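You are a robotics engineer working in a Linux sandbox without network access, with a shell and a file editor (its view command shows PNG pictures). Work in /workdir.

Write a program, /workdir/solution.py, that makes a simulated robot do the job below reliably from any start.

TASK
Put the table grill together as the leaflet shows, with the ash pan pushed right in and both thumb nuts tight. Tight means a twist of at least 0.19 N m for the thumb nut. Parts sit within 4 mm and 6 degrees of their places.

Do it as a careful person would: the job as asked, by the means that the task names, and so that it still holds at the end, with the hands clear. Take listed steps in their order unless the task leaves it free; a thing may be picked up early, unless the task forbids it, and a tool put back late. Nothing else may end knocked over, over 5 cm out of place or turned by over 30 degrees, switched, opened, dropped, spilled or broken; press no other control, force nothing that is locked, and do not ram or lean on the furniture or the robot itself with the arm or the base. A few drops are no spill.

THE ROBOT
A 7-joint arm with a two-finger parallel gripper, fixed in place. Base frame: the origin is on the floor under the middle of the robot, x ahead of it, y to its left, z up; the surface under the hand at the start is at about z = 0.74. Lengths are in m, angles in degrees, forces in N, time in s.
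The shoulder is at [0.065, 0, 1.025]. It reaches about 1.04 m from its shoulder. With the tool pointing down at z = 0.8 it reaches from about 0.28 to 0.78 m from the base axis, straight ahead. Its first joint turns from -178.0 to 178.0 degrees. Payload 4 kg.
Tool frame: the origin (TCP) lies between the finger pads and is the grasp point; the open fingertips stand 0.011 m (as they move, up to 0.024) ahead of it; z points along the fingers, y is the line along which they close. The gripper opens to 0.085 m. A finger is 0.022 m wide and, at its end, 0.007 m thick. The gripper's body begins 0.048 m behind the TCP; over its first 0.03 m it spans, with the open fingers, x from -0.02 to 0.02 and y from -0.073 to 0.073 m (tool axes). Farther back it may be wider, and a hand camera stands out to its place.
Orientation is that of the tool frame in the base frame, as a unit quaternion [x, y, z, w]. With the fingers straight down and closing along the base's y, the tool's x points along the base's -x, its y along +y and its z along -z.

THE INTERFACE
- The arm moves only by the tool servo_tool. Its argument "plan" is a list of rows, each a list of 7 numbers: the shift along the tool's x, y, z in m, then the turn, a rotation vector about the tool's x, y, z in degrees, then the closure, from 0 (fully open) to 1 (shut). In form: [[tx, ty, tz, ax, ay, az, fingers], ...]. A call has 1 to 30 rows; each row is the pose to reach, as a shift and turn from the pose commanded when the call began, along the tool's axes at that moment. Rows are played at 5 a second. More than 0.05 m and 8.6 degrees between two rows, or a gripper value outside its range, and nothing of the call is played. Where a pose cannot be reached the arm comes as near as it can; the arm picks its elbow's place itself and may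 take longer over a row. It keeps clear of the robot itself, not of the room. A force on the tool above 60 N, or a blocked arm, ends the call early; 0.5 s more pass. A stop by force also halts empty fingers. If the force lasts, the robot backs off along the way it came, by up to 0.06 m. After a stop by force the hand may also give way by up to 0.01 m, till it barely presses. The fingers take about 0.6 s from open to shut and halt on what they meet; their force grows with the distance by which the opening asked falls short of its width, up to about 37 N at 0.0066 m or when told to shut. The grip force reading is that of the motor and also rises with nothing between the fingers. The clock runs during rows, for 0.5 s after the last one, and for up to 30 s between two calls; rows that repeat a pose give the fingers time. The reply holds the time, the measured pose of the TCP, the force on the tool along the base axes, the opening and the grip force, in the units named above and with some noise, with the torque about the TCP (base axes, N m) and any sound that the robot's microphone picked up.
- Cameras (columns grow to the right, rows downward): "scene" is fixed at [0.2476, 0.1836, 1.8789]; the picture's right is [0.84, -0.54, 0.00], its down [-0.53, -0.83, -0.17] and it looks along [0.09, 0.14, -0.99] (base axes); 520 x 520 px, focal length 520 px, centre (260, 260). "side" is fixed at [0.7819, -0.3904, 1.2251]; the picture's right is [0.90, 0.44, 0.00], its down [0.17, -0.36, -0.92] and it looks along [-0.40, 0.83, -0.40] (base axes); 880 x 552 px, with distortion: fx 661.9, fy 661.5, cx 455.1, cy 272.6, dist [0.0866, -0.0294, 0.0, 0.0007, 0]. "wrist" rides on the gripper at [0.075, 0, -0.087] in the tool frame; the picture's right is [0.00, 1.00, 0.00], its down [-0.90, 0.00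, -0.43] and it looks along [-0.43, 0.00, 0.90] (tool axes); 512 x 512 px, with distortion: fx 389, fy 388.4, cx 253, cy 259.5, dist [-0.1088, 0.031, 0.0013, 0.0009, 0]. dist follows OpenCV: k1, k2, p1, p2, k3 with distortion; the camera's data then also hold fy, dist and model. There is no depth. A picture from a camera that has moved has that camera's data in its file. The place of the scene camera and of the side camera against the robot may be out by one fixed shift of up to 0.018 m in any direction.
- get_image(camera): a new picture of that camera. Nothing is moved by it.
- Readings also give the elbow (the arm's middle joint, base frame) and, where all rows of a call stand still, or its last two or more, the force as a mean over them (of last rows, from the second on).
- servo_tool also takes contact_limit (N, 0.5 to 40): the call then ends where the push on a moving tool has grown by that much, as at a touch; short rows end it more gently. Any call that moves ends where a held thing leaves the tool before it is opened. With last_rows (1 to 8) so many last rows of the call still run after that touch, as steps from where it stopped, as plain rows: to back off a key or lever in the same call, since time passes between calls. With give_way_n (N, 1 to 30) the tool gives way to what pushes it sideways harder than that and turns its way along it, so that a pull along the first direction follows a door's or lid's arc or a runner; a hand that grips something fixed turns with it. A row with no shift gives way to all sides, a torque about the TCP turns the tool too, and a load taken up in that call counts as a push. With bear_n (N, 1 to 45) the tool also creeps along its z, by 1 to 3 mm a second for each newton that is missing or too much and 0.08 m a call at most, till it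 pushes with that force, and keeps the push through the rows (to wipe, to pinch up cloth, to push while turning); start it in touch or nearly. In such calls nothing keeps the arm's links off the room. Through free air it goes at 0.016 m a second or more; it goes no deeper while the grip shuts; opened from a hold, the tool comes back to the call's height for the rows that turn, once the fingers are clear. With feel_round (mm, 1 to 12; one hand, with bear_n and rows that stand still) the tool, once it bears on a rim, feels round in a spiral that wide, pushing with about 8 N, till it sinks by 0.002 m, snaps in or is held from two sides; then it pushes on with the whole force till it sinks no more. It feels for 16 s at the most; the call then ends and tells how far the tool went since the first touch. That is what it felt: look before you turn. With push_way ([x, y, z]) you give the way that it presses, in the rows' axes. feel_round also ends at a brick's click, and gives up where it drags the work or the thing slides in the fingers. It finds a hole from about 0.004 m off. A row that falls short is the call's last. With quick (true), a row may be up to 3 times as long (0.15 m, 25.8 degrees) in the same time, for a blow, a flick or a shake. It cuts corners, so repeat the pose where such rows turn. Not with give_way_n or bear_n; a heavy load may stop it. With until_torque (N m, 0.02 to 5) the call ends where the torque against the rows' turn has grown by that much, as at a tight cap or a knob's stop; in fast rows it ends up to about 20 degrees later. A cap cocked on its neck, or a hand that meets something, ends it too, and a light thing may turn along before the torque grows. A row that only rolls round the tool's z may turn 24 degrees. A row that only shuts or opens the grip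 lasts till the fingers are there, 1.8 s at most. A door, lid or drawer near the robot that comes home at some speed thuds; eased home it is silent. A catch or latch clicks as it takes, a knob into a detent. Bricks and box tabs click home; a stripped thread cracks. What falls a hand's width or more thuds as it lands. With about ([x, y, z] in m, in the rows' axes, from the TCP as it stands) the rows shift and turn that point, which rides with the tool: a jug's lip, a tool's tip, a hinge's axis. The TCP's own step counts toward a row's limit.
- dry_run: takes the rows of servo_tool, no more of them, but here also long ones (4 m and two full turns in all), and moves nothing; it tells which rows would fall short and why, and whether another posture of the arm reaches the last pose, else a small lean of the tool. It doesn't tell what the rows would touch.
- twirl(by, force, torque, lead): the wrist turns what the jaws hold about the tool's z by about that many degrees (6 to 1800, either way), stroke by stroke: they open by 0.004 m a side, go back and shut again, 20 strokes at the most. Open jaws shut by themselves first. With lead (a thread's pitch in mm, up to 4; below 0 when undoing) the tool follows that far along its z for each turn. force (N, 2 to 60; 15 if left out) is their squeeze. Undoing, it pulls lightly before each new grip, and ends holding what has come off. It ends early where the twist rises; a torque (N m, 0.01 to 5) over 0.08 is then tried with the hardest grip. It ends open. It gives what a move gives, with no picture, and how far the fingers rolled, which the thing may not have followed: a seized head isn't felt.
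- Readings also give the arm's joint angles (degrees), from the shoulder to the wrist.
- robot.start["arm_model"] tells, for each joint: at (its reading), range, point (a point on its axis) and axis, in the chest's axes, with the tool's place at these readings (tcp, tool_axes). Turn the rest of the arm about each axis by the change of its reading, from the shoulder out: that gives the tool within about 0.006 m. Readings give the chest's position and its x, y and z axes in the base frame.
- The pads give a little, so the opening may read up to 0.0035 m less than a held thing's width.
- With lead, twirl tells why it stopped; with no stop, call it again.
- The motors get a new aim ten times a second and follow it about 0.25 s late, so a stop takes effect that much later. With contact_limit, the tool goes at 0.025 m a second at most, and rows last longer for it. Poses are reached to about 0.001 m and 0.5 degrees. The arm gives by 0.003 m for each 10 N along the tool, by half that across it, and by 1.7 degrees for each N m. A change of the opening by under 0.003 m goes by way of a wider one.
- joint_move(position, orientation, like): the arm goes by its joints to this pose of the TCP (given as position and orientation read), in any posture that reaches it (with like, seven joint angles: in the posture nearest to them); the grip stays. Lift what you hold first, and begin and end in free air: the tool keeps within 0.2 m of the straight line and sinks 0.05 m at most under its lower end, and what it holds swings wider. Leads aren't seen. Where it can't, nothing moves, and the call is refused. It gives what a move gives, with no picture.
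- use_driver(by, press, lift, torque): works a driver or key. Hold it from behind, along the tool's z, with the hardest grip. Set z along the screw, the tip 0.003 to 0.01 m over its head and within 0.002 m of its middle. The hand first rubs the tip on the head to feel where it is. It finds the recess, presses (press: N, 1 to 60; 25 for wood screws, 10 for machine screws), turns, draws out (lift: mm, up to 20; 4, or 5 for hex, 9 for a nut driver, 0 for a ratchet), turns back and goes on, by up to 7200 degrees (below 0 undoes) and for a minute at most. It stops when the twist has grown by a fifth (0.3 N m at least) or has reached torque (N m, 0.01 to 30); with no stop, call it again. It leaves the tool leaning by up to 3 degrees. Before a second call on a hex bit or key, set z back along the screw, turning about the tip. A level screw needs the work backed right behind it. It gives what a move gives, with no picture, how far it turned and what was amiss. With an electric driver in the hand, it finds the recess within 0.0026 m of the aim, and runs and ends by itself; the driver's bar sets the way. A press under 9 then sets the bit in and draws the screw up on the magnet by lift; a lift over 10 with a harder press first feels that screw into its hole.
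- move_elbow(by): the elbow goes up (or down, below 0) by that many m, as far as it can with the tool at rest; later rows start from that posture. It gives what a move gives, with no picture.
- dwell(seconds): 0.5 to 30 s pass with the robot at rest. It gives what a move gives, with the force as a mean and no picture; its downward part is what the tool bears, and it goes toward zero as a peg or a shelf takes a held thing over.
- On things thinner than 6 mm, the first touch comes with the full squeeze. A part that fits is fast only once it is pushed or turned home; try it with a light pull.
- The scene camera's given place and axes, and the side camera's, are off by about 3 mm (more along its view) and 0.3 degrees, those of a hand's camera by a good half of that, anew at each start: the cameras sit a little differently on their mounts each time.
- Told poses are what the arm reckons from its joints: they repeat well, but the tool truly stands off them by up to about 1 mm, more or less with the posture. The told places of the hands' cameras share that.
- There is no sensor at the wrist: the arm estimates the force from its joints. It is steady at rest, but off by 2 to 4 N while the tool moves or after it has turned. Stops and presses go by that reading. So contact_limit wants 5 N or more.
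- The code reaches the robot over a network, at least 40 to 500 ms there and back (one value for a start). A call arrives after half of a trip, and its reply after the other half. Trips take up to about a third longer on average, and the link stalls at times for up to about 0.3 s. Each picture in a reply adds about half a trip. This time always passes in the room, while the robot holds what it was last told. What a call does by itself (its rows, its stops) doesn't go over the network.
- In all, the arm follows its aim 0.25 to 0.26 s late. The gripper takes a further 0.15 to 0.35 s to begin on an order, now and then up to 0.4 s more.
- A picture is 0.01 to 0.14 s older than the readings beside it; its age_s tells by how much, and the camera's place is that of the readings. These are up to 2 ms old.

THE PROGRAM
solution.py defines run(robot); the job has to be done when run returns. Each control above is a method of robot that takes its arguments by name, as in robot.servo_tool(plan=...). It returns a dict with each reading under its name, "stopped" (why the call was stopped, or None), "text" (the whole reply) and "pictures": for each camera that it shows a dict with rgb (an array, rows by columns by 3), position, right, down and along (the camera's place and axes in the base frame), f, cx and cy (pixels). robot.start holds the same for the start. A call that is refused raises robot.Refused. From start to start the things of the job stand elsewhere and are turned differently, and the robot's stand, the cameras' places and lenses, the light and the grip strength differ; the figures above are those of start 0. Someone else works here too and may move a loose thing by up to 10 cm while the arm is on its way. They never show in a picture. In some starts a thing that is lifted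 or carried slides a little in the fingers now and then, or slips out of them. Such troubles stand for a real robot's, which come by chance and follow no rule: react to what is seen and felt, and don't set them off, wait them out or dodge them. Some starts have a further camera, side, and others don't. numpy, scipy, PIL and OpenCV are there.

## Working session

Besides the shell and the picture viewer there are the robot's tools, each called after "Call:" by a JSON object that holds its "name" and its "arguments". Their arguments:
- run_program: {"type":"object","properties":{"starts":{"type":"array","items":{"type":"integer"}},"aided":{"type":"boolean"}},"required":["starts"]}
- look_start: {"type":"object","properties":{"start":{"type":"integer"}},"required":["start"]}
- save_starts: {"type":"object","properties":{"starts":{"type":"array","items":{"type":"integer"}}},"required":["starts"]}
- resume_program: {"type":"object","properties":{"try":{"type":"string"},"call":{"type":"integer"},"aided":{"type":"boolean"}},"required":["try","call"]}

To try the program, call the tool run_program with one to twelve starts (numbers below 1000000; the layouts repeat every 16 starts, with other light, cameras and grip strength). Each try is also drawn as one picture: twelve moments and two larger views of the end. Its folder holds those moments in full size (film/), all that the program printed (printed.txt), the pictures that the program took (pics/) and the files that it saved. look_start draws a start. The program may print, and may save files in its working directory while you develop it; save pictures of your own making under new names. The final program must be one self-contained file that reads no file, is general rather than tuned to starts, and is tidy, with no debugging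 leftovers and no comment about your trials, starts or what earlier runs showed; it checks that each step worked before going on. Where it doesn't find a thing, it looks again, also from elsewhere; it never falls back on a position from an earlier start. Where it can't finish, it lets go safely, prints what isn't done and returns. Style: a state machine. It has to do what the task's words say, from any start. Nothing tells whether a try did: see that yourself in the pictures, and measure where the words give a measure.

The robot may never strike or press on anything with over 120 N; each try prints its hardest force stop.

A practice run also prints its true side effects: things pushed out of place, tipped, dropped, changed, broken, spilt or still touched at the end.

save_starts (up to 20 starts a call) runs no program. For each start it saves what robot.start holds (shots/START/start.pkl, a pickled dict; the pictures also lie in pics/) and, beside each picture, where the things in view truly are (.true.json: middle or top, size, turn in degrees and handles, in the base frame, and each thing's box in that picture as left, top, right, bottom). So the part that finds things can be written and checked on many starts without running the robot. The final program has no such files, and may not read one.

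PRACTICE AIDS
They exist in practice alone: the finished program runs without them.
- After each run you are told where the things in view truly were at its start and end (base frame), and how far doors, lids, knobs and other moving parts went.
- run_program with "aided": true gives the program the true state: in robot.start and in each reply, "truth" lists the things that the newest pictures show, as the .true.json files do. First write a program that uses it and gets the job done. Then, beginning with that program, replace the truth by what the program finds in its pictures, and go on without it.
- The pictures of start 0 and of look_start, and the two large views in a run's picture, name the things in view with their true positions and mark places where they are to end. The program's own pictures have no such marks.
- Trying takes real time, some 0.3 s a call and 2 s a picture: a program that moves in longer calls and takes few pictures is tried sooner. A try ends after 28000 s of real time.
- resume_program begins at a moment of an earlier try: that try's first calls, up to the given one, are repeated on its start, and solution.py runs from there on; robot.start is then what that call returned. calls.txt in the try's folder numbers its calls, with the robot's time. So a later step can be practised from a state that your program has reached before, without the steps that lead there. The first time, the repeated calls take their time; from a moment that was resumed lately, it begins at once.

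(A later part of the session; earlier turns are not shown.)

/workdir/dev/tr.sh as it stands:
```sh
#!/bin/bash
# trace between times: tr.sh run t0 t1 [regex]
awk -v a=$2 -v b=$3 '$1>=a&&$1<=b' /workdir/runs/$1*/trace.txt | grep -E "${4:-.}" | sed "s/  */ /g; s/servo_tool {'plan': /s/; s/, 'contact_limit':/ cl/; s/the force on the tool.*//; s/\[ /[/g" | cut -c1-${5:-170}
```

```bash
cd /workdir/dev; cat src/e_parts.py; cat src/f_plan.py
```

```text
# -------------------------------------------------------------------- the parts

class Grip:
    """A way to hold a part: the tool's pose in the part's frame, and how good it is."""

    def __init__(self, tip, yaw, lean, width, play, cost):
        self.width, self.opening = width * MM, min(width + play, 85) * MM
        self.tip = fingertip(self.width)
        lift = 0.008 * abs(np.sin(np.radians(lean)))
        self.pose = (shift(*np.array(tip) * MM) @ shift(z=lift) @ pointing_down(yaw)
                     @ turn("y", lean) @ shift(z=-self.tip))
        self.lean, self.cost = lean, cost

    def rolled(self, degrees):
        """The tool's pose, rolled about the fingertips; the part follows as they shut."""
        return self.pose @ shift(z=self.tip) @ turn("x", degrees) @ shift(z=-self.tip)


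def grips(tips, yaws, width, play=16, cost=0.0, leans=(0, 12, -12, 24, -24, 36, -36), best=0):
    """Grips with the fingertips at places in mm, the camera's side turned by the yaws."""
    return [Grip(tip, yaw, lean, width, play, cost + abs(lean - best) / 16)
            for tip in tips for yaw in yaws for lean in leans]


def seat(x, y, z, yaw=0):
    return shift(x * MM, y * MM, z * MM) @ turn("z", yaw)


class Kind:
    """A kind of part: its shape, its seats in the fire box, and its grips.

    `turns` is the turn after which it looks the same, `entry` the way (in the
    box's frame) from its seat to where it is lined up, `short` how far above its
    seat the fingers must let go, `rests` how it may then lie in the seat, and
    `nudges` the shifts in mm with which it is tried after each miss.
    """

    def __init__(self, name, shape, turns, seats=(), entry=(0, 0, 0), short=1, fitting=(), fetching=(), rolls=(0,),
                 rests=(np.eye(4),), nudges=((0, 0, 0), (0, 0, 0), (1, 0, 0), (-1, 0, 0), (0, 1, 0), (0, -1, 0))):
        self.name, self.shape, self.turns, self.seats = name, shape, turns, seats
        self.entry, self.short = np.array(entry) * MM, short * MM
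        self.fitting, self.grips, self.rolls = list(fitting), [*fitting, *fetching], rolls
        self.rests, self.nudges = rests, nudges


BOX = Kind("fire box", FIRE_BOX, 360, fetching=[
    *grips([(0, -57.5, 74)], (0, 180), 5, play=24, leans=(0,)),
    *grips([(0, 62, 74)], (0, 180), 14, play=22, leans=(0,), cost=0.3)])
ASH_PAN = Kind(
    "ash pan", PAN, 360, [seat(0, -18, 22)], entry=(0, -124, 3),
    nudges=[(0, 0, 0), (0, 0, 0), (0, 0, 2.5), (0, 0, -2.5), (2, 0, 0), (-2, 0, 0)],
    fitting=[*grips([(0, -58.5, 3.5)], [-90], 28, leans=(-12, -18, -24), best=-24),
             *grips([(0, -58.5, 3.5)], [90], 28, leans=(14, 24, 34), best=24, cost=0.6)],
    fetching=[*grips([(0, -61, 4)], (90, -90), 28, leans=(0,), cost=1),
              *grips([(0, 68.5, 4)], (0, 180), 3, play=22, cost=2.5, leans=(0, 20, -20)),
              *grips([(63, 0, 4), (-63, 0, 4)], (90, -90), 3, play=22, cost=2.5, leans=(0, 20, -20))])
FIRE_BRICK = Kind(
    "fire brick", BRICK, 180, [seat(87, 0, 50), seat(-87, 0, 50)], entry=(0, 0, 65), short=23,
    fitting=grips([(0, 0, 34)], (90, -90), 14, leans=(0,)),
    fetching=grips([(0, y, 26) for y in (0, 20, -20)], (90, -90), 14, play=22, cost=1),
    rolls=(0, 8, -8, 16, -16))
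COAL_GRATE = Kind(
    "coal grate", GRATE, 180, [seat(0, 0, 50)], entry=(0, 0, 66),
    fitting=grips([(0, 0, 10)], (90, -90), 8, leans=(0, 12, -12)),
    fetching=[*grips([(0, 0, 10)], (90, -90), 8, leans=(24, -24, 36, -36)),
              *grips([(0, 0, 10)], (0, 180), 40, cost=1)])
GRILL_HANDLE = Kind(
    "handle", HANDLE, 360, [seat(145, 0, 105), seat(-145, 0, 105, 180)], entry=(0, 0, 27),
    rests=[shift(0.023) @ turn("y", tip) @ shift(-0.023) for tip in (0, 6.5, 12.5)],
    fitting=[*grips([(32, 0, 5.5)], [180], 70, leans=(0, 12, -12)),
             *grips([(32.2, 0, 6.5)], (90, -90), 21.5, cost=1.2, leans=(0, 12, -12))],
    fetching=[*grips([(32, 0, 5.5)], (0, 180), 70, cost=1), *grips([(32.2, 0, 6.5)], (90, -90), 21.5, cost=1)])
THUMB_NUT = Kind(
    "thumb nut", NUT, 30, [seat(132, 0, 109), seat(-132, 0, 109)], entry=(0, 0, 28),
    fitting=grips([(0, 0, 7)], [0], 26, leans=(0,)),
    fetching=grips([(0, 0, 3)], [0], 26, leans=(12, -12, 24, -24, 36, -36, 48)))
WIND_SHIELD = Kind(
    "wind shield", SHIELD, 360, [seat(0, 46.9, 75)], entry=(0, 0, 42),
    fitting=[*grips([(25, 16.1, 65)], [0], 3, play=24, leans=(0, 12, -12)),
             *grips([(-25, 16.1, 65)], [180], 3, play=24, leans=(0, 12, -12))],
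    fetching=grips([(x, 16.1, 65) for x in (0, 30, -30)], (0, 180), 3, play=30, cost=1),
    rolls=(0, 8, -8, 16, -16, 22, -22))
COOKING_GRID = Kind(
    "cooking grid", GRID, 180, [seat(0, 0, 96)], entry=(0, 0, 22),
    fitting=[*grips([(0, -36.2, 8)], (0, 180), 4, leans=(0, 12, -12)),
             *grips([(0, -36.2, 8)], (90, -90), 40, cost=0.8, leans=(0, 12, -12))],
    fetching=grips([(0, -36.2, 8)], (90, -90), 40, cost=1))
LETTING_GO = 7 * MM
STEPS = [ASH_PAN, FIRE_BRICK, COAL_GRATE, GRILL_HANDLE, THUMB_NUT, WIND_SHIELD, COOKING_GRID]

LEAFLET = Kind("leaflet", Shape([block("paper", 210, (0, 300), (-3, 0))], spacing=12), 360)
LEAFLET_LEAN = turn("x", 62)


def leaflet_stencil():
    """The lower rows of the leaflet: ruled lines, dark drawings and blank paper."""
    def row(height, spans, weight):
        points = [(u * MM, height * MM, 0) for span in spans for u in np.arange(*span, 8)]
        return grouped(moved(LEAFLET_LEAN, points), np.tile(weight, (len(points), 1)), 40)

    level, upright = (-0.3, 0, 0, 0), (0.3, 0, 0, 0)
    return [*row(8, [(-200, 200)], level), *row(97, [(-200, 200)], level),
            *row(48, [(-130, -68), (60, 145)], (0, 0, 0.5, 0)),
            *row(48, [(-200, -150), (-45, 10), (190, 205)], (0, 0, -0.5, -0.2)),
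            *row(48, [(65, 140)], upright), *row(48, [(23, 24), (178, 179), (-58, -57)], (0, 0, 0, 0.3))]


class Thing:
    """One thing on the table; `seated` once it is in its place in the box; `burden` is the price of moving it."""

    def __init__(self, kind, pose):
        self.kind, self.shape, self.pose = kind, kind.shape, pose
        self.seated, self.burden = False, 3.0

    def twins(self, pose=None):
        """Its pose, and those in which it looks the same."""
        pose = self.pose if pose is None else pose
        return [pose @ turn("z", yaw) for yaw in range(0, 360, self.kind.turns)]

    def footprint(self, pose=None, below=0.099):
        """Points round the outline, seen from above, of what lies below a height."""
        corners = moved(self.pose if pose is None else pose, self.shape.corners.reshape(-1, 3))
        return outline_of(corners[corners[:, 2] < corners[:, 2].min() + below, :2])


def outline_of(points):
    hull = cv2.convexHull(points.astype(np.float32))[:, 0]
    return np.vstack([np.linspace(a, b, int(norm(b - a) / 0.02) + 1, endpoint=False)
                      for a, b in zip(hull, np.roll(hull, -1, 0))])


def depth_inside(outline, points):
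    """How far points lie inside a convex outline; below zero outside it."""
    sides = unit(np.roll(outline, -1, 0) - outline)
    inward = sides[:, ::-1] * [-1, 1]
    return (points @ inward.T - (inward * outline).sum(1)).min(-1)


def placed(things):
    return [(thing.shape, thing.pose) for thing in things]


def gap(first, first_pose, second, second_pose, far=0.03):
    """About how far apart two shapes are, up to `far`; below zero if they overlap."""
    nearest = far
    for shape, other, relative in ((first, second, inv(first_pose) @ second_pose),
                                   (second, first, inv(second_pose) @ first_pose)):
        points = moved(relative, other.points)
        corners = shape.corners.reshape(-1, 3)
        points = points[((points > corners.min(0) - far) & (points < corners.max(0) + far)).all(1)]
        if len(points):
            nearest = min(nearest, shape.distance(points).min())
    return nearest


LEAST_MERIT = 0.68
LEAST_QUALITY = 0.3


def fit_in_fingers(shape, guess, view, pads, play, blockers):
    """The likeliest fit of a held part: where it was, a little off, or slid far between the pads."""
    def fit(unsure, pitch=0, side=0):
        start = pads @ turn("y", pitch) @ shift(y=side * MM) @ inv(pads) @ guess
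        return Match(shape, start, [view], unsure, pads, blockers)

    def likelihood(match):
        distance, angle = apart(pads, match.pose @ inv(guess) @ pads)
        return match.quality * np.sqrt(min(1, match.count / max(matches[0].count, 1))) - 8 * distance - 0.006 * angle

    steady = spread(0.4, 0.3, 0.4, min(play, 0.3), 0.5, min(play, 0.3))
    matches = [fit(steady), fit(spread(2.2, 0.3, 2.2, play, 3, min(play, 0.6)))]
    if max(match.quality for match in matches) < 0.65:
        matches += [fit(steady, side=side) for side in (-0.6, 0.6)]
    if max(match.quality for match in matches) < 0.5:
        matches += [fit(spread(5, 0.3, 5, play, 3, 0.2), pitch) for pitch in (-24, -12, 0, 12, 24)]
    return max(matches, key=likelihood)


def find(kind, chart, others, count=1, tipped=(0, 0), near=None):
    """Fits of a kind of part to a chart, clear of other things, as (merit, match), best first.

    `near` is a pose that it is thought to have, and how far from it to look.
    """
    taken = [other.footprint(below=1 if other.kind is LEAFLET else 0.099) for other in others]
    allowed = np.all([chart.off_floor, *(depth_inside(outline, chart.cells) < 0 for outline in taken)], axis=0)
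    if near:
        allowed = allowed & (norm(chart.cells - near[0][:2, 3], axis=2) < near[1])
    turns = 360 if any(tipped) else kind.turns
    candidates = chart.search(stencil_of(kind.shape, tipped), count + 5, turns, allowed)
    if near and not any(tipped):
        candidates.append((0.4, on_table(*near[0][:2, 3], yaw_of(near[0]))))
    found = []
    for score, level in candidates:
        guess = level @ resting(kind.shape, tipped)
        outline = Thing(kind, guess).footprint()
        if score < 0.25 or any(depth_inside(other, outline).max() > 0.006 for other in taken):
            continue
        shown = [view.sees(guess, kind.shape.points, placed(others)).mean() for view in chart.views]
        order = np.argsort([-share / norm(view.camera[:3, 3] - guess[:3, 3]) ** 2
                            for share, view in zip(shown, chart.views)])
        match = Match(kind.shape, guess, [chart.views[k] for k in order[:3]], spread(4, 4, 0, 0, 0, 3),
                      level, placed(others))
        found.append(((match.quality + 0.5 * score) * min(1, 0.5 + max(shown)), match))
    kept = []
    for merit, match in sorted(found, key=lambda entry: -entry[0]):
        outline = Thing(kind, match.pose).footprint()
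        if all(depth_inside(Thing(kind, other.pose).footprint(), np.vstack([outline, outline.mean(0)])).max() < 0.003
               for _, other in kept):
            kept.append((merit, match))
    return kept
# --------------------------------------------------------------------- planning

APPROACH = 0.085
FIRST_ROLL = 60


def backed_off(tool, distance=APPROACH):
    return tool @ shift(z=-distance)


def effort(*poses):
    """A price for the hardest of some tool poses; infinite out of reach."""
    worst = np.max([strain(pose) for pose in poses], axis=0)
    return np.where(worst < 0.95, 1.5 * worst ** 2, np.inf)


def hand_gap(tool, opening, shape, pose):
    return gap(hand_shape(round(opening / MM)), tool, shape, pose)


@functools.lru_cache(maxsize=None)
def seatings(kind, index):
    """The grips that fit into the box at a seat, each with the part's pose in the box."""
    earlier = [(FIRE_BOX, np.eye(4))] + [
        (other.shape, place) for other in STEPS[:STEPS.index(kind)] for place in other.seats]
    return [(grip, place) for grip in kind.fitting for place in Thing(kind, kind.seats[index]).twins()
            if all(hand_gap(raised(place, kind.short) @ grip.pose, grip.width + LETTING_GO, *other) > MM
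                   for other in earlier)]


def rectangle_gap(points, half, front, back):
    """How far points (complex numbers) are outside a rectangle of the box's frame."""
    x, y = np.abs(points.real) - half, np.maximum(front - points.imag, points.imag - back)
    return np.hypot(np.maximum(x, 0), np.maximum(y, 0)) + np.minimum(np.maximum(x, y), 0)


def level_poses(places):
    """Poses on the table for an array of x, y and yaw."""
    poses = np.tile(np.eye(4), (*places.shape[:-1], 1, 1))
    cos, sin = np.cos(np.radians(places[..., 2])), np.sin(np.radians(places[..., 2]))
    poses[..., 0, 0], poses[..., 0, 1], poses[..., 1, 0], poses[..., 1, 1] = cos, -sin, sin, cos
    poses[..., :2, 3], poses[..., 2, 3] = places[..., :2], TABLE
    return poses


def seen_from(places, points):
    """Points of the table as complex numbers in the frames at an array of x, y and yaw."""
    return (points @ [1, 1j] - (places[..., :2] @ [1, 1j])[..., None]) * np.exp(-1j * np.radians(places[..., 2:]))


def hindrance(ways, thing, margin):
    """For ways of the box: whether a thing is in the way of it or of the pan, and how cramped it ends."""
    outline = thing.footprint(below=0.01 if thing.kind is LEAFLET else 1)
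    local = seen_from(ways, np.vstack([outline, thing.pose[:2, 3]]))
    body = rectangle_gap(local, 0.105, -0.06, 0.068).min(-1)
    blocked = body.min(-1) < np.minimum(margin, body[..., 0] - 0.001)
    corners = moved(thing.pose, thing.shape.corners)
    tall = corners[corners[..., 2].max(1) > TABLE + 0.019].reshape(-1, 3)
    if thing.kind is not ASH_PAN and len(tall):
        length = 0.37 if tall[:, 2].max() > TABLE + 0.035 else 0.25
        end = seen_from(ways[..., -1, :], outline if thing.kind is LEAFLET else outline_of(tall[:, :2]))
        blocked |= np.minimum(rectangle_gap(end, 0.075, -0.2, 0), rectangle_gap(end, 0.04, -length, 0)).min(-1) < margin
    end = local[..., -1, :]
    room = np.minimum(rectangle_gap(end, 0.105, -0.06, 0.068), rectangle_gap(end, 0.19, -0.03, 0.03))
    if thing.kind is LEAFLET:
        brackets = rectangle_gap(local, 0.168, -0.018, 0.018).min(-1)
        blocked |= brackets.min(-1) < np.minimum(0.004, brackets[..., 0] - 0.001)
        return blocked, np.clip(1 - room.min(-1) / 0.06, 0, 1) * 3
    return blocked, np.clip(1 - room[..., -1] / 0.085, 0, 1) * 2


class Scene:
    """What is known to stand on the table, and what the hand can do among it."""

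    def __init__(self):
        self.things = []
        self.box = self.table = self.box_way = None
        self.slides = 0

    def others(self, thing):
        return [other for other in self.things if other is not thing]

    def outline_table(self, chart):
        """The table is sure to be under all things, and between them where no floor is seen."""
        points = np.vstack([thing.footprint(below=0.01) for thing in self.things])
        for leaflet in (thing for thing in self.things if thing.kind is LEAFLET):
            axes = turn("z", yaw_of(leaflet.pose))[:2, :2]
            cells, spans = chart.cells[chart.bare], points @ axes
            inside = ((cells @ axes > spans.min(0)) & (cells @ axes < spans.max(0))).all(1)
            points = np.vstack([points, cells[inside]])
        self.table = outline_of(points)

    def loose(self, kind=None):
        return [thing for thing in self.things if thing.kind.seats and not thing.seated and kind in (None, thing.kind)]

    def clear(self, shape, pose, ignored=None, extra=0.0):
        """Whether a shape at this pose keeps its distance from the table and from things."""
        if moved(pose, shape.points)[:, 2].min() < TABLE + MM + extra:
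            return False
        return all(gap(shape, pose, thing.shape, thing.pose) > extra + (
            0.012 if thing.kind is LEAFLET else MM if thing.seated else 0.004) for thing in self.others(ignored))

    def hand_clear(self, tool, opening, ignored=None, extra=0.0):
        return self.clear(hand_shape(round(opening / MM)), tool, ignored, extra)

    def can_pick(self, thing, grip, tool):
        return (all(self.hand_clear(backed_off(tool, back), grip.opening, thing) and
                    hand_gap(backed_off(tool, back), grip.opening, thing.shape, thing.pose) > MM
                    for back in (0, 0.025, 0.055, APPROACH))
                and self.hand_clear(tool, grip.width, thing))

    def pickups(self, thing, choice, pose=None):
        """Ways to take a thing that are in reach, as (cost, grip, its pose, roll), cheapest first."""
        ways = [(grip, twin, roll) for grip in choice for twin in thing.twins(pose) for roll in thing.kind.rolls]
        tools = np.array([twin @ grip.rolled(roll) for grip, twin, roll in ways]).reshape(-1, 4, 4)
        costs = effort(tools, backed_off(tools, 0.03)) + np.abs(posture(tools)[2]) / 400
        options = [(cost + way[0].cost + abs(way[2]) / 7, *way) for cost, way in zip(costs, ways) if cost < np.inf]
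        return sorted(options, key=lambda option: option[0])

    def pickup(self, thing, choice):
        """The cheapest way to take a thing with the hand clear of the rest, or None; grips may have prices."""
        options = [(cost + (choice[grip] if isinstance(choice, dict) else 0), grip, twin, roll)
                   for cost, grip, twin, roll in self.pickups(thing, choice)]
        for cost, grip, twin, roll in sorted(options, key=lambda option: option[0]):
            if self.can_pick(thing, grip, twin @ grip.rolled(roll)):
                return cost, grip, twin, roll
        return None

    def seating_cost(self, thing, place, held, opening):
        """The price of putting a part, held like this, at a pose in the box; infinite if it can't be done."""
        kind = thing.kind
        tools = [self.box.pose @ shift(*offset) @ place @ inv(held) for offset in (kind.short * UP, kind.entry)]
        if not all(self.hand_clear(tool, opening, thing, -0.5 * MM) for tool in tools):
            return np.inf
        roll = posture(tools[0])[2]
        return float(effort(*tools)) + (abs(roll - FIRST_ROLL) / 60 if kind is THUMB_NUT else abs(roll) / 400)

    def usable_grips(self, thing, index):
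        """The grips with which a part can be seated, with their prices."""
        prices = {}
        for grip, place in seatings(thing.kind, index):
            cost = self.seating_cost(thing, place, inv(grip.pose), grip.width + LETTING_GO)
            if cost < prices.get(grip, np.inf):
                prices[grip] = cost
        return prices

    def relocation(self, thing, *wanted):
        """A grip that takes a thing to a free spot, and the first of the wanted choices that it allows there."""
        pickups = [self.pickup(thing, [grip for grip in thing.kind.grips if grip.lean == lean])
                   for lean in {grip.lean for grip in thing.kind.grips}]
        for choice in wanted:
            for _, grip, _, _ in sorted(filter(None, pickups), key=lambda pickup: pickup[0]):
                if self.free_spot(thing, inv(grip.pose), grip.opening, choice) is not None:
                    return [grip], choice
        return None

    def free_spot(self, thing, held, opening, wanted):
        """A pose on the table where the held part can be set down and taken up with a wanted grip."""
        near = thing.pose[:2, 3]
        low, high = self.table.min(0), self.table.max(0)
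        places = np.array(list(itertools.product(*(np.arange(a, b, 0.025) for a, b in zip(low, high)), range(0, 360, 20))))
        places = places[depth_inside(self.table, places[:, :2]) > 0.015]
        poses = level_poses(places)
        tools = poses @ inv(held)
        costs = effort(tools, raised(tools, 0.05)) + 4 * norm(places[:, :2] - near, axis=1)
        costs += np.min([effort(poses @ turn("z", yaw) @ grip.pose) + grip.cost
                         for grip in wanted for yaw in range(0, 360, max(thing.kind.turns, 180))], axis=0)
        outline = thing.footprint(np.eye(4))
        outlines = outline @ poses[:, :2, :2].transpose(0, 2, 1) + places[:, None, :2]
        costs[depth_inside(self.table, outlines).min(1) < 0] = np.inf
        for other in self.others(thing):
            inside = -depth_inside(other.footprint(below=1), outlines).max(1)
            around = other.footprint(below=1).mean(0) - places[:, :2]
            covered = depth_inside(outline, np.einsum("nji,nj->ni", poses[:, :2, :2], around)) > 0
            room = 0.06 if other.kind in (BOX, LEAFLET) else 0.04
            costs += np.where((inside < 0.015) | covered, np.inf, 30 * np.maximum(room - inside, 0))
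        spots = (k for k in np.argsort(costs)[:np.isfinite(costs).sum()]
                 if self.box_way is None or not hindrance(self.box_way, Thing(thing.kind, poses[k]), 0.02)[0])
        for k in itertools.islice(spots, 400):
            if self.hand_clear(tools[k], opening, thing) and any(
                    self.can_take_at(thing, poses[k], grip, twin) for _, grip, twin, roll in
                    self.pickups(thing, wanted, poses[k])[:6] if not roll):
                return poses[k]
        return None

    def can_take_at(self, thing, pose, grip, twin):
        before, thing.pose = thing.pose, pose
        possible = self.can_pick(thing, grip, twin @ grip.pose)
        thing.pose = before
        return possible

    def box_plans(self):
        """Ways to slide the box to where all can be fitted, as (cost, way, grip, things in the way), best first."""
        start = np.r_[self.box.pose[:2, 3], yaw_of(self.box.pose)]
        shifts = np.arange(-6, 7) * 0.03
        moves = np.array(list(itertools.product(shifts, shifts, np.arange(-15, 16) * 10.0)))
        poses = level_poses(start + moves)
        feet = poses[:, :2, :2] @ [[0.09, 0.09, -0.09, -0.09], [0.05, -0.05, 0.05, -0.05]] + poses[:, :2, 3:]
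        kept = (depth_inside(self.table, feet.transpose(0, 2, 1)).min(1) > 0.005) | ~moves.any(1)
        moves, poses = moves[kept], poses[kept]
        costs = (2.0 + 2.0 * self.slides) * moves.any(1) + 10 * norm(moves[:, :2], axis=1) + np.abs(moves[:, 2]) / 90
        for kind in STEPS:
            for index in range(len(kind.seats)):
                costs += np.min([effort(poses @ place @ grip.pose, poses @ shift(*kind.entry) @ place @ grip.pose)
                                 + grip.cost for grip, place in seatings(kind, index)], axis=0)
                kept = costs < np.inf
                moves, poses, costs = moves[kept], poses[kept], costs[kept]
        share = np.linspace(0, 1, 17)
        early, late = np.minimum(2 * share, 1), np.maximum(2 * share - 1, 0)
        orders = np.array([[share, share, share], [early, early, late], [late, late, early]]).transpose(0, 2, 1)
        ways = (start + moves[:, None, None] * orders).reshape(-1, len(share), 3)
        costs = (costs[:, None] + [0, 0.2, 0.2]).ravel()
        blockers, margins = {}, np.repeat(np.where(moves.any(1), 0.016, 0.005), len(orders))
        for thing in self.others(self.box):
            blockers[thing], cramped = hindrance(ways, thing, margins)
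            costs += cramped + np.where(blockers[thing], np.inf if thing.kind is LEAFLET else thing.burden, 0)
        for k in np.argsort(costs)[:np.isfinite(costs).sum()]:
            in_the_way = [thing for thing, blocked in blockers.items() if blocked[k]]
            grip = self.box_grip(ways[k]) if np.ptp(ways[k], axis=0).any() else None
            if grip or not np.ptp(ways[k], axis=0).any():
                yield costs[k], ways[k], grip, in_the_way

    def box_plan(self):
        """Of the best few plans, the one that leaves the fewest parts out of the hand's reach."""
        rated = []
        for cost, way, grip, in_the_way in itertools.islice(self.box_plans(), 0, 60, 3):
            after, pose = Scene(), level_poses(way)[-1]
            after.things = [Thing(BOX, pose), *(thing for thing in self.things if thing.kind is LEAFLET)]
            shut_in = []
            for kind in STEPS:
                shut_in += [thing for thing in self.loose(kind) if thing not in in_the_way
                            and grip and not after.pickup(thing, kind.grips)]
                after.things += [Thing(kind, pose @ place) for place in kind.seats]
            rated.append((cost + sum(thing.burden for thing in shut_in), way, grip, in_the_way + shut_in))
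            if not shut_in:
                break
        if not rated:
            raise Trouble("there is no place for the fire box")
        return min(rated, key=lambda plan: plan[0])[1:]

    def box_grip(self, way):
        """The grip by which the box can be led along a way, or None."""
        options = []
        for grip in BOX.grips:
            tools = level_poses(way) @ grip.pose
            cost = effort(*tools, backed_off(tools[0], 0.04), backed_off(tools[-1], 0.04)) + grip.cost
            if cost < np.inf and np.abs(np.diff(posture(tools)[2])).max() < 90 and all(
                    self.hand_clear(tool, grip.opening, self.box) for tool in tools[::4]):
                options.append((cost, grip))
        return min(options, key=lambda option: option[0])[1] if options else None

    def route(self, start, roll, goal, opening, thing=None, held=None):
        """The lowest way from one tool pose to another that keeps hand and load clear, as legs."""
        def free(way, extra):
            return all(self.hand_clear(tool, opening, thing, extra) and
                       (held is None or self.clear(thing.shape, tool @ held, thing, extra)) for tool in way)

        lowest = max(start[2, 3], goal[2, 3])
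        for height, widest in itertools.product(np.arange(lowest, max(lowest, TABLE + 0.33) + 0.01, 0.03), (0.7, 0.55)):
            ends = [within_reach(raised(pose, height - pose[2, 3])) for pose in (start, goal)]
            way = swing(*ends, roll, widest)
            if free(way, 0.012):
                break
        legs = [straight(start, ends[0]), way, straight(ends[1], goal)]
        return [leg for leg in legs if len(leg) > 9 or apart(leg[0], leg[-1])[0] > 0.002]
```

```bash
cd /workdir/dev; ./tr.sh 012_start50 460 1310 "twirl|move_elbow|STATE|TRUE" 420
```

```text
 462.4 STATE start_nut thumb nut place 0 grip (0, 26)
 465.6 STATE tighten thumb nut place 0 grip (0, 26)
 514.9 #223 twirl {'by': 720, 'force': 15, 'torque': 0.28, 'lead': 1.0} p [499.1 494.9 883.5] F [-1.9 1.3 2.2] T0.15 w40.0 q [15 45 79 -100] | fingers rolled: 720.0 strokes: 5
 570.5 #225 twirl {'by': 720, 'force': 15, 'torque': 0.28, 'lead': 1.0} p [499.8 494.5 882.7] F [-1. 1.5 1.5] T0.14 w40.7 q [15 44 80 -114] | fingers rolled: 720.0 strokes: 5
 626.9 #228 twirl {'by': 720, 'force': 15, 'torque': 0.28, 'lead': 1.0} p [499.7 494.4 880. ] F [-0.6 1. 1.9] T0.16 w40.7 q [16 46 78 -113] | fingers rolled: 720.0 strokes: 5
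 699.4 #230 twirl {'by': 720, 'force': 15, 'torque': 0.28, 'lead': 1.0} p [498.8 495.8 878.3] F [0.3 -0.8 -0.6] T0.25 w40.0 q [-21 44 79 72] | fingers rolled: 259.0 strokes: 8
 776.6 #235 twirl {'by': 720, 'force': 15, 'torque': 0.28, 'lead': 1.0} p [499.7 492.4 880.3] F [-2.1 -0.2 -0.3] T0.11 w40.0 q [-15 45 78 42] | fingers rolled: 720.0 strokes: 7
 841.7 #238 twirl {'by': 720, 'force': 15, 'torque': 0.28, 'lead': 1.0} p [500.1 493.9 879.4] F [-0.4 -0.1 -1.2] T0.10 w40.7 q [27 46 80 -168] | fingers rolled: 590.0 strokes: 7
 924.4 #242 twirl {'by': 720, 'force': 15, 'torque': 0.28, 'lead': 1.0} p [498.2 494.8 874.1] F [-1.5 2.4 2.4] T0.22 w40.0 q [54 45 87 -4] | the twist at the wrist rose to the torque asked for fingers rolled: 412.0 strokes: 10 stopped: the twist at the wrist rose to the torque asked for
 929.4 #244 move_elbow {'by': 0.2} p [500.2 494.4 879.6] F [-0.3 -0.1 -0.1] T0.16 w34.8 q [25 45 80 70] | out of reach, approached as far as the arm can: row 1
 990.7 #247 twirl {'by': 720, 'force': 15, 'torque': 0.28, 'lead': 1.0} p [500.3 494.8 878.8] F [-0.6 -0.6 -0.8] T0.18 w40.0 q [-11 44 78 93] | the twist at the wrist rose to the torque asked for fingers rolled: 494.0 strokes: 7 stopped: the twist at the wrist rose to the torque asked for
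 990.7 STATE release thumb nut place 0 grip (0, 26)
 994.2 STATE inspect thumb nut place 0 grip (0, 26)
 995.9 view 51 TRUE thumb nut [0.5, 0.495, 0.857] -18.0 0 [0.849, 0.865] mine [500. 493.9 857.3]
 995.9 STATE choose thumb nut place 0 grip (0, 26)
 995.9 STATE plan_step thumb nut place 0 grip (0, 26)
 995.9 STATE fetch thumb nut place 1 grip (0, 26)
1001.5 view 52 TRUE thumb nut [0.275, 0.514, 0.748] 126.0 0 [0.74, 0.756] mine [274.6 512.9 748. ]
1010.7 view 53 TRUE thumb nut [0.275, 0.514, 0.785] 127.0 1 [0.777, 0.794] mine [275.2 513.1 785.2]
1010.7 STATE line_up thumb nut place 1 grip (0, 26)
1014.5 view 54 TRUE thumb nut [0.278, 0.353, 0.884] 159.0 1 [0.876, 0.893] mine [278.3 352.2 884.9]
1018.1 STATE start_nut thumb nut place 1 grip (0, 26)
1021.6 STATE tighten thumb nut place 1 grip (0, 26)
1072.5 #266 twirl {'by': 720, 'force': 15, 'torque': 0.28, 'lead': 1.0} p [277.9 352.2 884.9] F [-0.3 1.5 2.3] T-0.02 w40.0 q [27 108 49 -99] | fingers rolled: 720.0 strokes: 5
1130.9 #269 twirl {'by': 720, 'force': 15, 'torque': 0.28, 'lead': 1.0} p [277.7 352.3 883.2] F [-1.8 1.5 1.5] T-0.03 w40.0 q [33 107 50 -101] | fingers rolled: 720.0 strokes: 5
1189.2 #272 twirl {'by': 720, 'force': 15, 'torque': 0.28, 'lead': 1.0} p [277.6 352.5 881.7] F [-0.3 1.4 2.5] T-0.03 w40.0 q [31 108 50 -100] | fingers rolled: 720.0 strokes: 5
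1227.6 #274 twirl {'by': 720, 'force': 15, 'torque': 0.28, 'lead': 1.0} p [277.7 352.4 881.2] F [-2. 1.1 3.1] T0.01 w39.6 q [22 107 49 -53] | the twist at the wrist rose to the torque asked for fingers rolled: 280.0 strokes: 4 stopped: the twist at the wrist rose to the torque asked for
1305.2 #276 twirl {'by': 720, 'force': 15, 'torque': 0.28, 'lead': 1.0} p [277.3 352.1 883.2] F [-0.9 2.5 2.9] T-0.03 w40.3 q [22 108 48 -47] | the twist at the wrist rose to the torque asked for fingers rolled: 656.0 strokes: 8 stopped: the twist at the wrist rose to the torque asked for
1305.2 STATE release thumb nut place 1 grip (0, 26)
1308.7 STATE inspect thumb nut place 1 grip (0, 26)
```

```bash
cd /workdir/dev; ./tr.sh 012_start56 450 890 "twirl|move_elbow|STATE|TRUE" 420
```

```text
 453.8 view 52 TRUE thumb nut [0.558, 0.394, 0.884] 3.0 1 [0.876, 0.892] mine [557.6 393.5 884.1]
 456.1 STATE start_nut thumb nut place 0 grip (0, 26)
 459.6 STATE tighten thumb nut place 0 grip (0, 26)
 508.5 #222 twirl {'by': 720, 'force': 15, 'torque': 0.28, 'lead': 1.0} p [557.4 393.3 882.6] F [1.4 0.1 -1.7] T-0.03 w38.9 q [20 56 73 -98] | fingers rolled: 720.0 strokes: 5
 564.5 #225 twirl {'by': 720, 'force': 15, 'torque': 0.28, 'lead': 1.0} p [557.5 393.4 881.9] F [-0.2 -0.4 -1.6] T-0.07 w39.1 q [20 56 73 -111] | fingers rolled: 720.0 strokes: 5
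 620.3 #227 twirl {'by': 720, 'force': 15, 'torque': 0.28, 'lead': 1.0} p [558. 393.5 879.7] F [1. -0.8 -2.4] T-0.01 w40.3 q [18 54 75 -111] | fingers rolled: 720.0 strokes: 5
 640.4 #229 twirl {'by': 720, 'force': 15, 'torque': 0.28, 'lead': 1.0} p [557.4 393.1 879.5] F [1.5 0.8 -2.3] T-0.13 w40.1 q [-10 54 73 8] | the twist at the wrist rose to the torque asked for fingers rolled: 38.0 strokes: 2 stopped: the twist at the wrist rose to the torque asked for
 656.9 #232 twirl {'by': 720, 'force': 15, 'torque': 0.28, 'lead': 1.0} p [557.5 392.4 879.9] F [-0.1 -0.6 -1.5] T-0.11 w40.1 q [-16 54 74 36] | the twist at the wrist rose to the torque asked for fingers rolled: 16.0 strokes: 2 stopped: the twist at the wrist rose to the torque asked for
 656.9 STATE release thumb nut place 0 grip (0, 26)
 660.3 STATE inspect thumb nut place 0 grip (0, 26)
 661.8 view 53 TRUE thumb nut [0.558, 0.393, 0.857] -23.0 0 [0.849, 0.865] mine [556.6 392.8 857.1]
 661.8 STATE choose thumb nut place 0 grip (0, 26)
 661.8 STATE plan_step thumb nut place 0 grip (0, 26)
 661.8 STATE fetch thumb nut place 1 grip (0, 26)
 667.5 view 54 TRUE thumb nut [0.276, 0.285, 0.748] 36.0 0 [0.74, 0.756] mine [275.3 284.3 748. ]
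 677.0 view 55 TRUE thumb nut [0.276, 0.285, 0.786] 36.0 1 [0.777, 0.794] mine [275.3 284.5 784.7]
 677.0 STATE line_up thumb nut place 1 grip (0, 26)
 681.0 view 56 TRUE thumb nut [0.297, 0.436, 0.884] 86.0 1 [0.876, 0.892] mine [296.5 435.3 885.5]
 683.3 STATE start_nut thumb nut place 1 grip (0, 26)
 686.4 STATE tighten thumb nut place 1 grip (0, 26)
 735.6 #251 twirl {'by': 720, 'force': 15, 'torque': 0.28, 'lead': 1.0} p [296.6 435.6 883.2] F [0.6 -0.7 1. ] T0.00 w40.1 q [21 93 54 -118] | fingers rolled: 720.0 strokes: 5
 793.1 #253 twirl {'by': 720, 'force': 15, 'torque': 0.28, 'lead': 1.0} p [296.9 435.7 882.3] F [2. 0.9 -0.5] T-0.09 w40.3 q [26 92 57 -104] | fingers rolled: 720.0 strokes: 5
 849.2 #255 twirl {'by': 720, 'force': 15, 'torque': 0.28, 'lead': 1.0} p [296.9 435.7 880.4] F [0.5 0.2 0.5] T-0.01 w40.3 q [26 92 57 -105] | fingers rolled: 720.0 strokes: 5
 870.3 #258 twirl {'by': 720, 'force': 15, 'torque': 0.28, 'lead': 1.0} p [296.9 436.1 879.2] F [4. -0.5 2.2] T-0.02 w40.1 q [-28 90 57 63] | the twist at the wrist rose to the torque asked for fingers rolled: 37.0 strokes: 2 stopped: the twist at the wrist rose to the torque asked for
 884.0 #260 twirl {'by': 720, 'force': 15, 'torque': 0.28, 'lead': 1.0} p [297.3 435.1 879.7] F [1.3 0.8 1.5] T-0.16 w40.1 q [-21 90 57 40] | the twist at the wrist rose to the torque asked for fingers rolled: 8.0 strokes: 2 stopped: the twist at the wrist rose to the torque asked for
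 884.0 STATE release thumb nut place 1 grip (0, 26)
 887.6 STATE inspect thumb nut place 1 grip (0, 26)
 889.0 view 57 TRUE thumb nut [0.298, 0.436, 0.857] 69.0 0 [0.849, 0.865] mine [296.8 435.1 857.2]
 889.0 STATE choose thumb nut place 1 grip (0, 26)
 889.0 STATE plan_step thumb nut place 1 grip (0, 26)
 889.0 STATE fetch wind shield place 0 grip (0, 26)
```

```bash
cd /workdir/runs; ls; ls 012_start50*/ | head -30; cat 012_start50*/printed.txt; grep -n "twirl" 012_start50*/calls.txt | cut -c1-250
```

```text
002_start0
003_start0
004_start0
005_start16
005_start17
005_start18
005_start20
006_start19
006_start21
006_start22
006_start23
006_start24
006_start25
006_start26
006_start27
006_start28
006_start29
006_start30
006_start31
007_start30
008_start32
008_start35
008_start37
008_start46
009_start33
009_start34
009_start40
009_start42
010_start34
011_start34
012_start49
012_start50
012_start56
012_start58
calls.txt
dbg.pkl
film
film.png
pics
printed.txt
solution.py
trace.txt
The grill is put together.
223:223 514.9 s twirl
225:225 570.5 s twirl
228:228 626.9 s twirl
230:230 699.4 s twirl
235:235 776.6 s twirl
238:238 841.7 s twirl
242:242 924.4 s twirl
247:247 990.7 s twirl
266:266 1072.5 s twirl
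269:269 1130.9 s twirl
272:272 1189.2 s twirl
274:274 1227.6 s twirl
276:276 1305.2 s twirl
```

```bash
cd /workdir/dev; for r in 007 008 009 012; do for d in /workdir/runs/$r*/; do echo $(basename $d) $(grep twirl $d/trace.txt | sed -E 's/.*fingers rolled: ([0-9.]+) strokes: ([0-9]+)( stopped)?.*/\1\/\2\3/; s/\.0//; s/ stopped/S/' | tr '\n' ' '); done; done;  ./tr.sh 012_start50 460 1000 "." 330
```

```text
007_start30
008_start32 720/5 720/5 720/5 11/2S 720/6 720/6 720/7 2/2S
008_start35
008_start37 720/5 720/5 720/5 49/2S 720/5 720/5 720/5 21/2S
008_start46 720/5 720/5 720/5 21/2S 357/5S
009_start33
009_start34 150/2 150/2 150/2 150/2
009_start40
009_start42
012_start49 720/5 720/5 720/5 21/2S 2/2S 720/5 720/5 720/5 32/2S 2/2S
012_start50 720/5 720/5 720/5 259/8 720/7 590/7 412/10S 494/7S 720/5 720/5 720/5 280/4S 656/8S
012_start56 720/5 720/5 720/5 38/2S 16/2S 720/5 720/5 720/5 37/2S 8/2S
012_start58 720/5 720/5 720/5 12/2S 2/2S 720/5 720/5 720/5 11/2S 1/2S
 460.3 #219 s2} p [499.1 494.3 907.1] F [1.7 -1.8 -2.9] T-0.03 w25.9 q [-14 40 84 70] | 
 461.4 #220 s2} p [499.8 494.3 907.5] F [1.1 -1.3 -3.3] T-0.16 w25.9 q [-14 42 82 70] | 
 462.4 #221 s2} p [498.4 495.4 907.1] F [2.5 -1.3 -3.5] T-0.09 w25.9 q [-14 42 82 70] | 
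 462.4 STATE start_nut thumb nut place 0 grip (0, 26)
 465.6 #222 s14 cl 5.0} p [499.6 494.4 885.7] F [-1. -0.9 0. ] T0.22 w25.9 q [-14 43 80 69] | stopped in row 13: 
 465.6 STATE tighten thumb nut place 0 grip (0, 26)
 514.9 #223 twirl {'by': 720, 'force': 15, 'torque': 0.28, 'lead': 1.0} p [499.1 494.9 883.5] F [-1.9 1.3 2.2] T0.15 w40.0 q [15 45 79 -100] | fingers rolled: 720.0 strokes: 5
 520.6 #224 s25} p [499.4 494.8 884. ] F [0.2 0.5 0.3] T0.10 w34.8 q [-16 43 80 54] | 
 570.5 #225 twirl {'by': 720, 'force': 15, 'torque': 0.28, 'lead': 1.0} p [499.8 494.5 882.7] F [-1. 1.5 1.5] T0.14 w40.7 q [15 44 80 -114] | fingers rolled: 720.0 strokes: 5
 576.6 #226 s27} p [499.1 494.7 881.4] F [-0.9 -0.1 0.3] T0.13 w34.8 q [-18 44 79 54] | 
 577.6 #227 s2} p [499.7 494.3 881.4] F [-0.2 0. 0. ] T0.12 w34.8 q [-18 43 80 54] | 
 626.9 #228 twirl {'by': 720, 'force': 15, 'torque': 0.28, 'lead': 1.0} p [499.7 494.4 880. ] F [-0.6 1. 1.9] T0.16 w40.7 q [16 46 78 -113] | fingers rolled: 720.0 strokes: 5
 633.2 #229 s27} p [499.2 494.5 879.5] F [-0.1 0.1 0.3] T0.25 w34.8 q [-18 44 79 53] | 
 699.4 #230 twirl {'by': 720, 'force': 15, 'torque': 0.28, 'lead': 1.0} p [498.8 495.8 878.3] F [0.3 -0.8 -0.6] T0.25 w40.0 q [-21 44 79 72] | fingers rolled: 259.0 strokes: 8
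 701.3 #231 s6} p [499.8 494. 880.2] F [-0.7 -0.2 1.6] T0.06 w35.2 q [-17 44 79 54] | 
 702.3 #232 s2} p [498.7 494.9 879.2] F [-2.5 -0.3 0.9] T0.12 w35.2 q [-18 45 78 54] | 
 703.4 #233 s2} p [499.4 495. 878.9] F [-1.3 0.4 -1.1] T0.17 w35.2 q [-17 43 80 54] | 
 704.4 #234 s2} p [500. 494.6 880.2] F [-1.7 1.1 -0.4] T0.16 w35.2 q [-17 44 79 54] | 
 776.6 #235 twirl {'by': 720, 'force': 15, 'torque': 0.28, 'lead': 1.0} p [499.7 492.4 880.3] F [-2.1 -0.2 -0.3] T0.11 w40.0 q [-15 45 78 42] | fingers rolled: 720.0 strokes: 7
 778.3 #236 s5} p [500.6 494.4 879.7] F [-1.9 -0.2 -1.3] T0.10 w35.2 q [-18 43 80 54] | 
 779.4 #237 s2} p [498.8 495.3 879.4] F [0. 0.8 0.7] T0.11 w35.2 q [-18 44 79 54] | 
 841.7 #238 twirl {'by': 720, 'force': 15, 'torque': 0.28, 'lead': 1.0} p [500.1 493.9 879.4] F [-0.4 -0.1 -1.2] T0.10 w40.7 q [27 46 80 -168] | fingers rolled: 590.0 strokes: 7
 848.4 #239 s30} p [498.8 494.6 879.7] F [-1.7 0.3 1.5] T0.22 w35.2 q [-14 44 79 32] | 
 850.0 #240 s5} p [499.9 493.9 879.3] F [-1.4 -0.4 1. ] T0.14 w35.2 q [-18 44 80 54] | 
 851.1 #241 s2} p [499.8 495.2 879.2] F [-1.4 -0.3 1.3] T0.16 w35.2 q [-18 43 80 54] | 
 924.4 #242 twirl {'by': 720, 'force': 15, 'torque': 0.28, 'lead': 1.0} p [498.2 494.8 874.1] F [-1.5 2.4 2.4] T0.22 w40.0 q [54 45 87 -4] | the twist at the wrist rose to the torque asked for fingers rolled: 412.0 strokes: 10 stopped: the twist at the wrist rose to the torque asked for
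 927.9 #243 s14} p [500.2 494.4 879.6] F [-0.6 0.1 0.8] T0.12 w34.8 q [42 46 83 76] | 
 929.4 #244 move_elbow {'by': 0.2} p [500.2 494.4 879.6] F [-0.3 -0.1 -0.1] T0.16 w34.8 q [25 45 80 70] | out of reach, approached as far as the arm can: row 1
 930.5 #245 s2} p [498.7 494.6 879.5] F [-0.1 0.6 -0.1] T0.19 w34.8 q [26 46 80 70] | 
 931.5 #246 s2} p [499.3 495.1 879. ] F [-1.3 0.5 -0.8] T0.21 w34.8 q [25 45 80 70] | 
 990.7 #247 twirl {'by': 720, 'force': 15, 'torque': 0.28, 'lead': 1.0} p [500.3 494.8 878.8] F [-0.6 -0.6 -0.8] T0.18 w40.0 q [-11 44 78 93] | the twist at the wrist rose to the torque asked for fingers rolled: 494.0 strokes: 7 stopped: the twist at the wrist rose to the torque asked for
 990.7 STATE release thumb nut place 0 grip (0, 26)
 992.4 #248 s1} p [498.9 493.8 877.4] F [-2.9 -4.6 -2.2] T0.15 w53.3 q [-11 45 78 93] | 
 994.2 #249 s6} p [499.8 494.9 939.2] F [0.8 -0.6 -1.7] T-0.02 w38.5 q [-11 37 87 94] | 
 994.2 STATE inspect thumb nut place 0 grip (0, 26)
 995.9 #250 s1} p [499.9 494.9 939.1] F [0.5 -1.1 -1.6] T0.01 w85.1 q [-11 37 87 94] | 
 995.9 view 51 TRUE thumb nut [0.5, 0.495, 0.857] -18.0 0 [0.849, 0.865] mine [500. 493.9 857.3]
 995.9 match 155 box v [51] q0.74 n334 d [0.81 0.53 -0.07 0. 0. -0.03] at [389.48 423.26 739.93 32.78]
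 995.9 match 156 nut v [51] q0.83 n103 d [0.06 -0.07 0.47 -0.02 0.29 0.01] at [500.49 494.81 849.4 122.79]
 995.9 match 157 nut v [51] q0.36 n103 d [-0. -0.11 0.03 0.01 0.24 -0.01] at [500.55 494.78 858.95 122.77]
 995.9 match 158 nut v [51] q0.60 n106 d [-1.3 0.31 -0.27 -0.53 -0.36 -0.1 ] at [500.81 493.6 851.14 122.68]
 995.9 match 159 nut v [51] q0.63 n102 d [2. 0.01 -1.16 0.13 1.52 0.01] at [499.38 496.37 850.38 122.79]
 995.9 match 160 nut v [51] q0.63 n105 d [0.81 -1.9 -0.39 1.45 0.26 0.04] at [501.49 496.35 851.13 122.78]
 995.9 match 161 nut v [51] q0.66 n105 d [0.18 1.9 -1.35 -1.47 0. -0.05] at [498.76 493.84 850.18 122.73]
 995.9 STATE choose thumb nut place 0 grip (0, 26)
 995.9 STATE plan_step thumb nut place 0 grip (0, 26)
 995.9 STATE fetch thumb nut place 1 grip (0, 26)
 998.0 #252 s1} p [499.9 494.9 939.1] F [0.5 -1.6 -1.3] T0.01 w41.4 q [-11 37 87 94] | 
```

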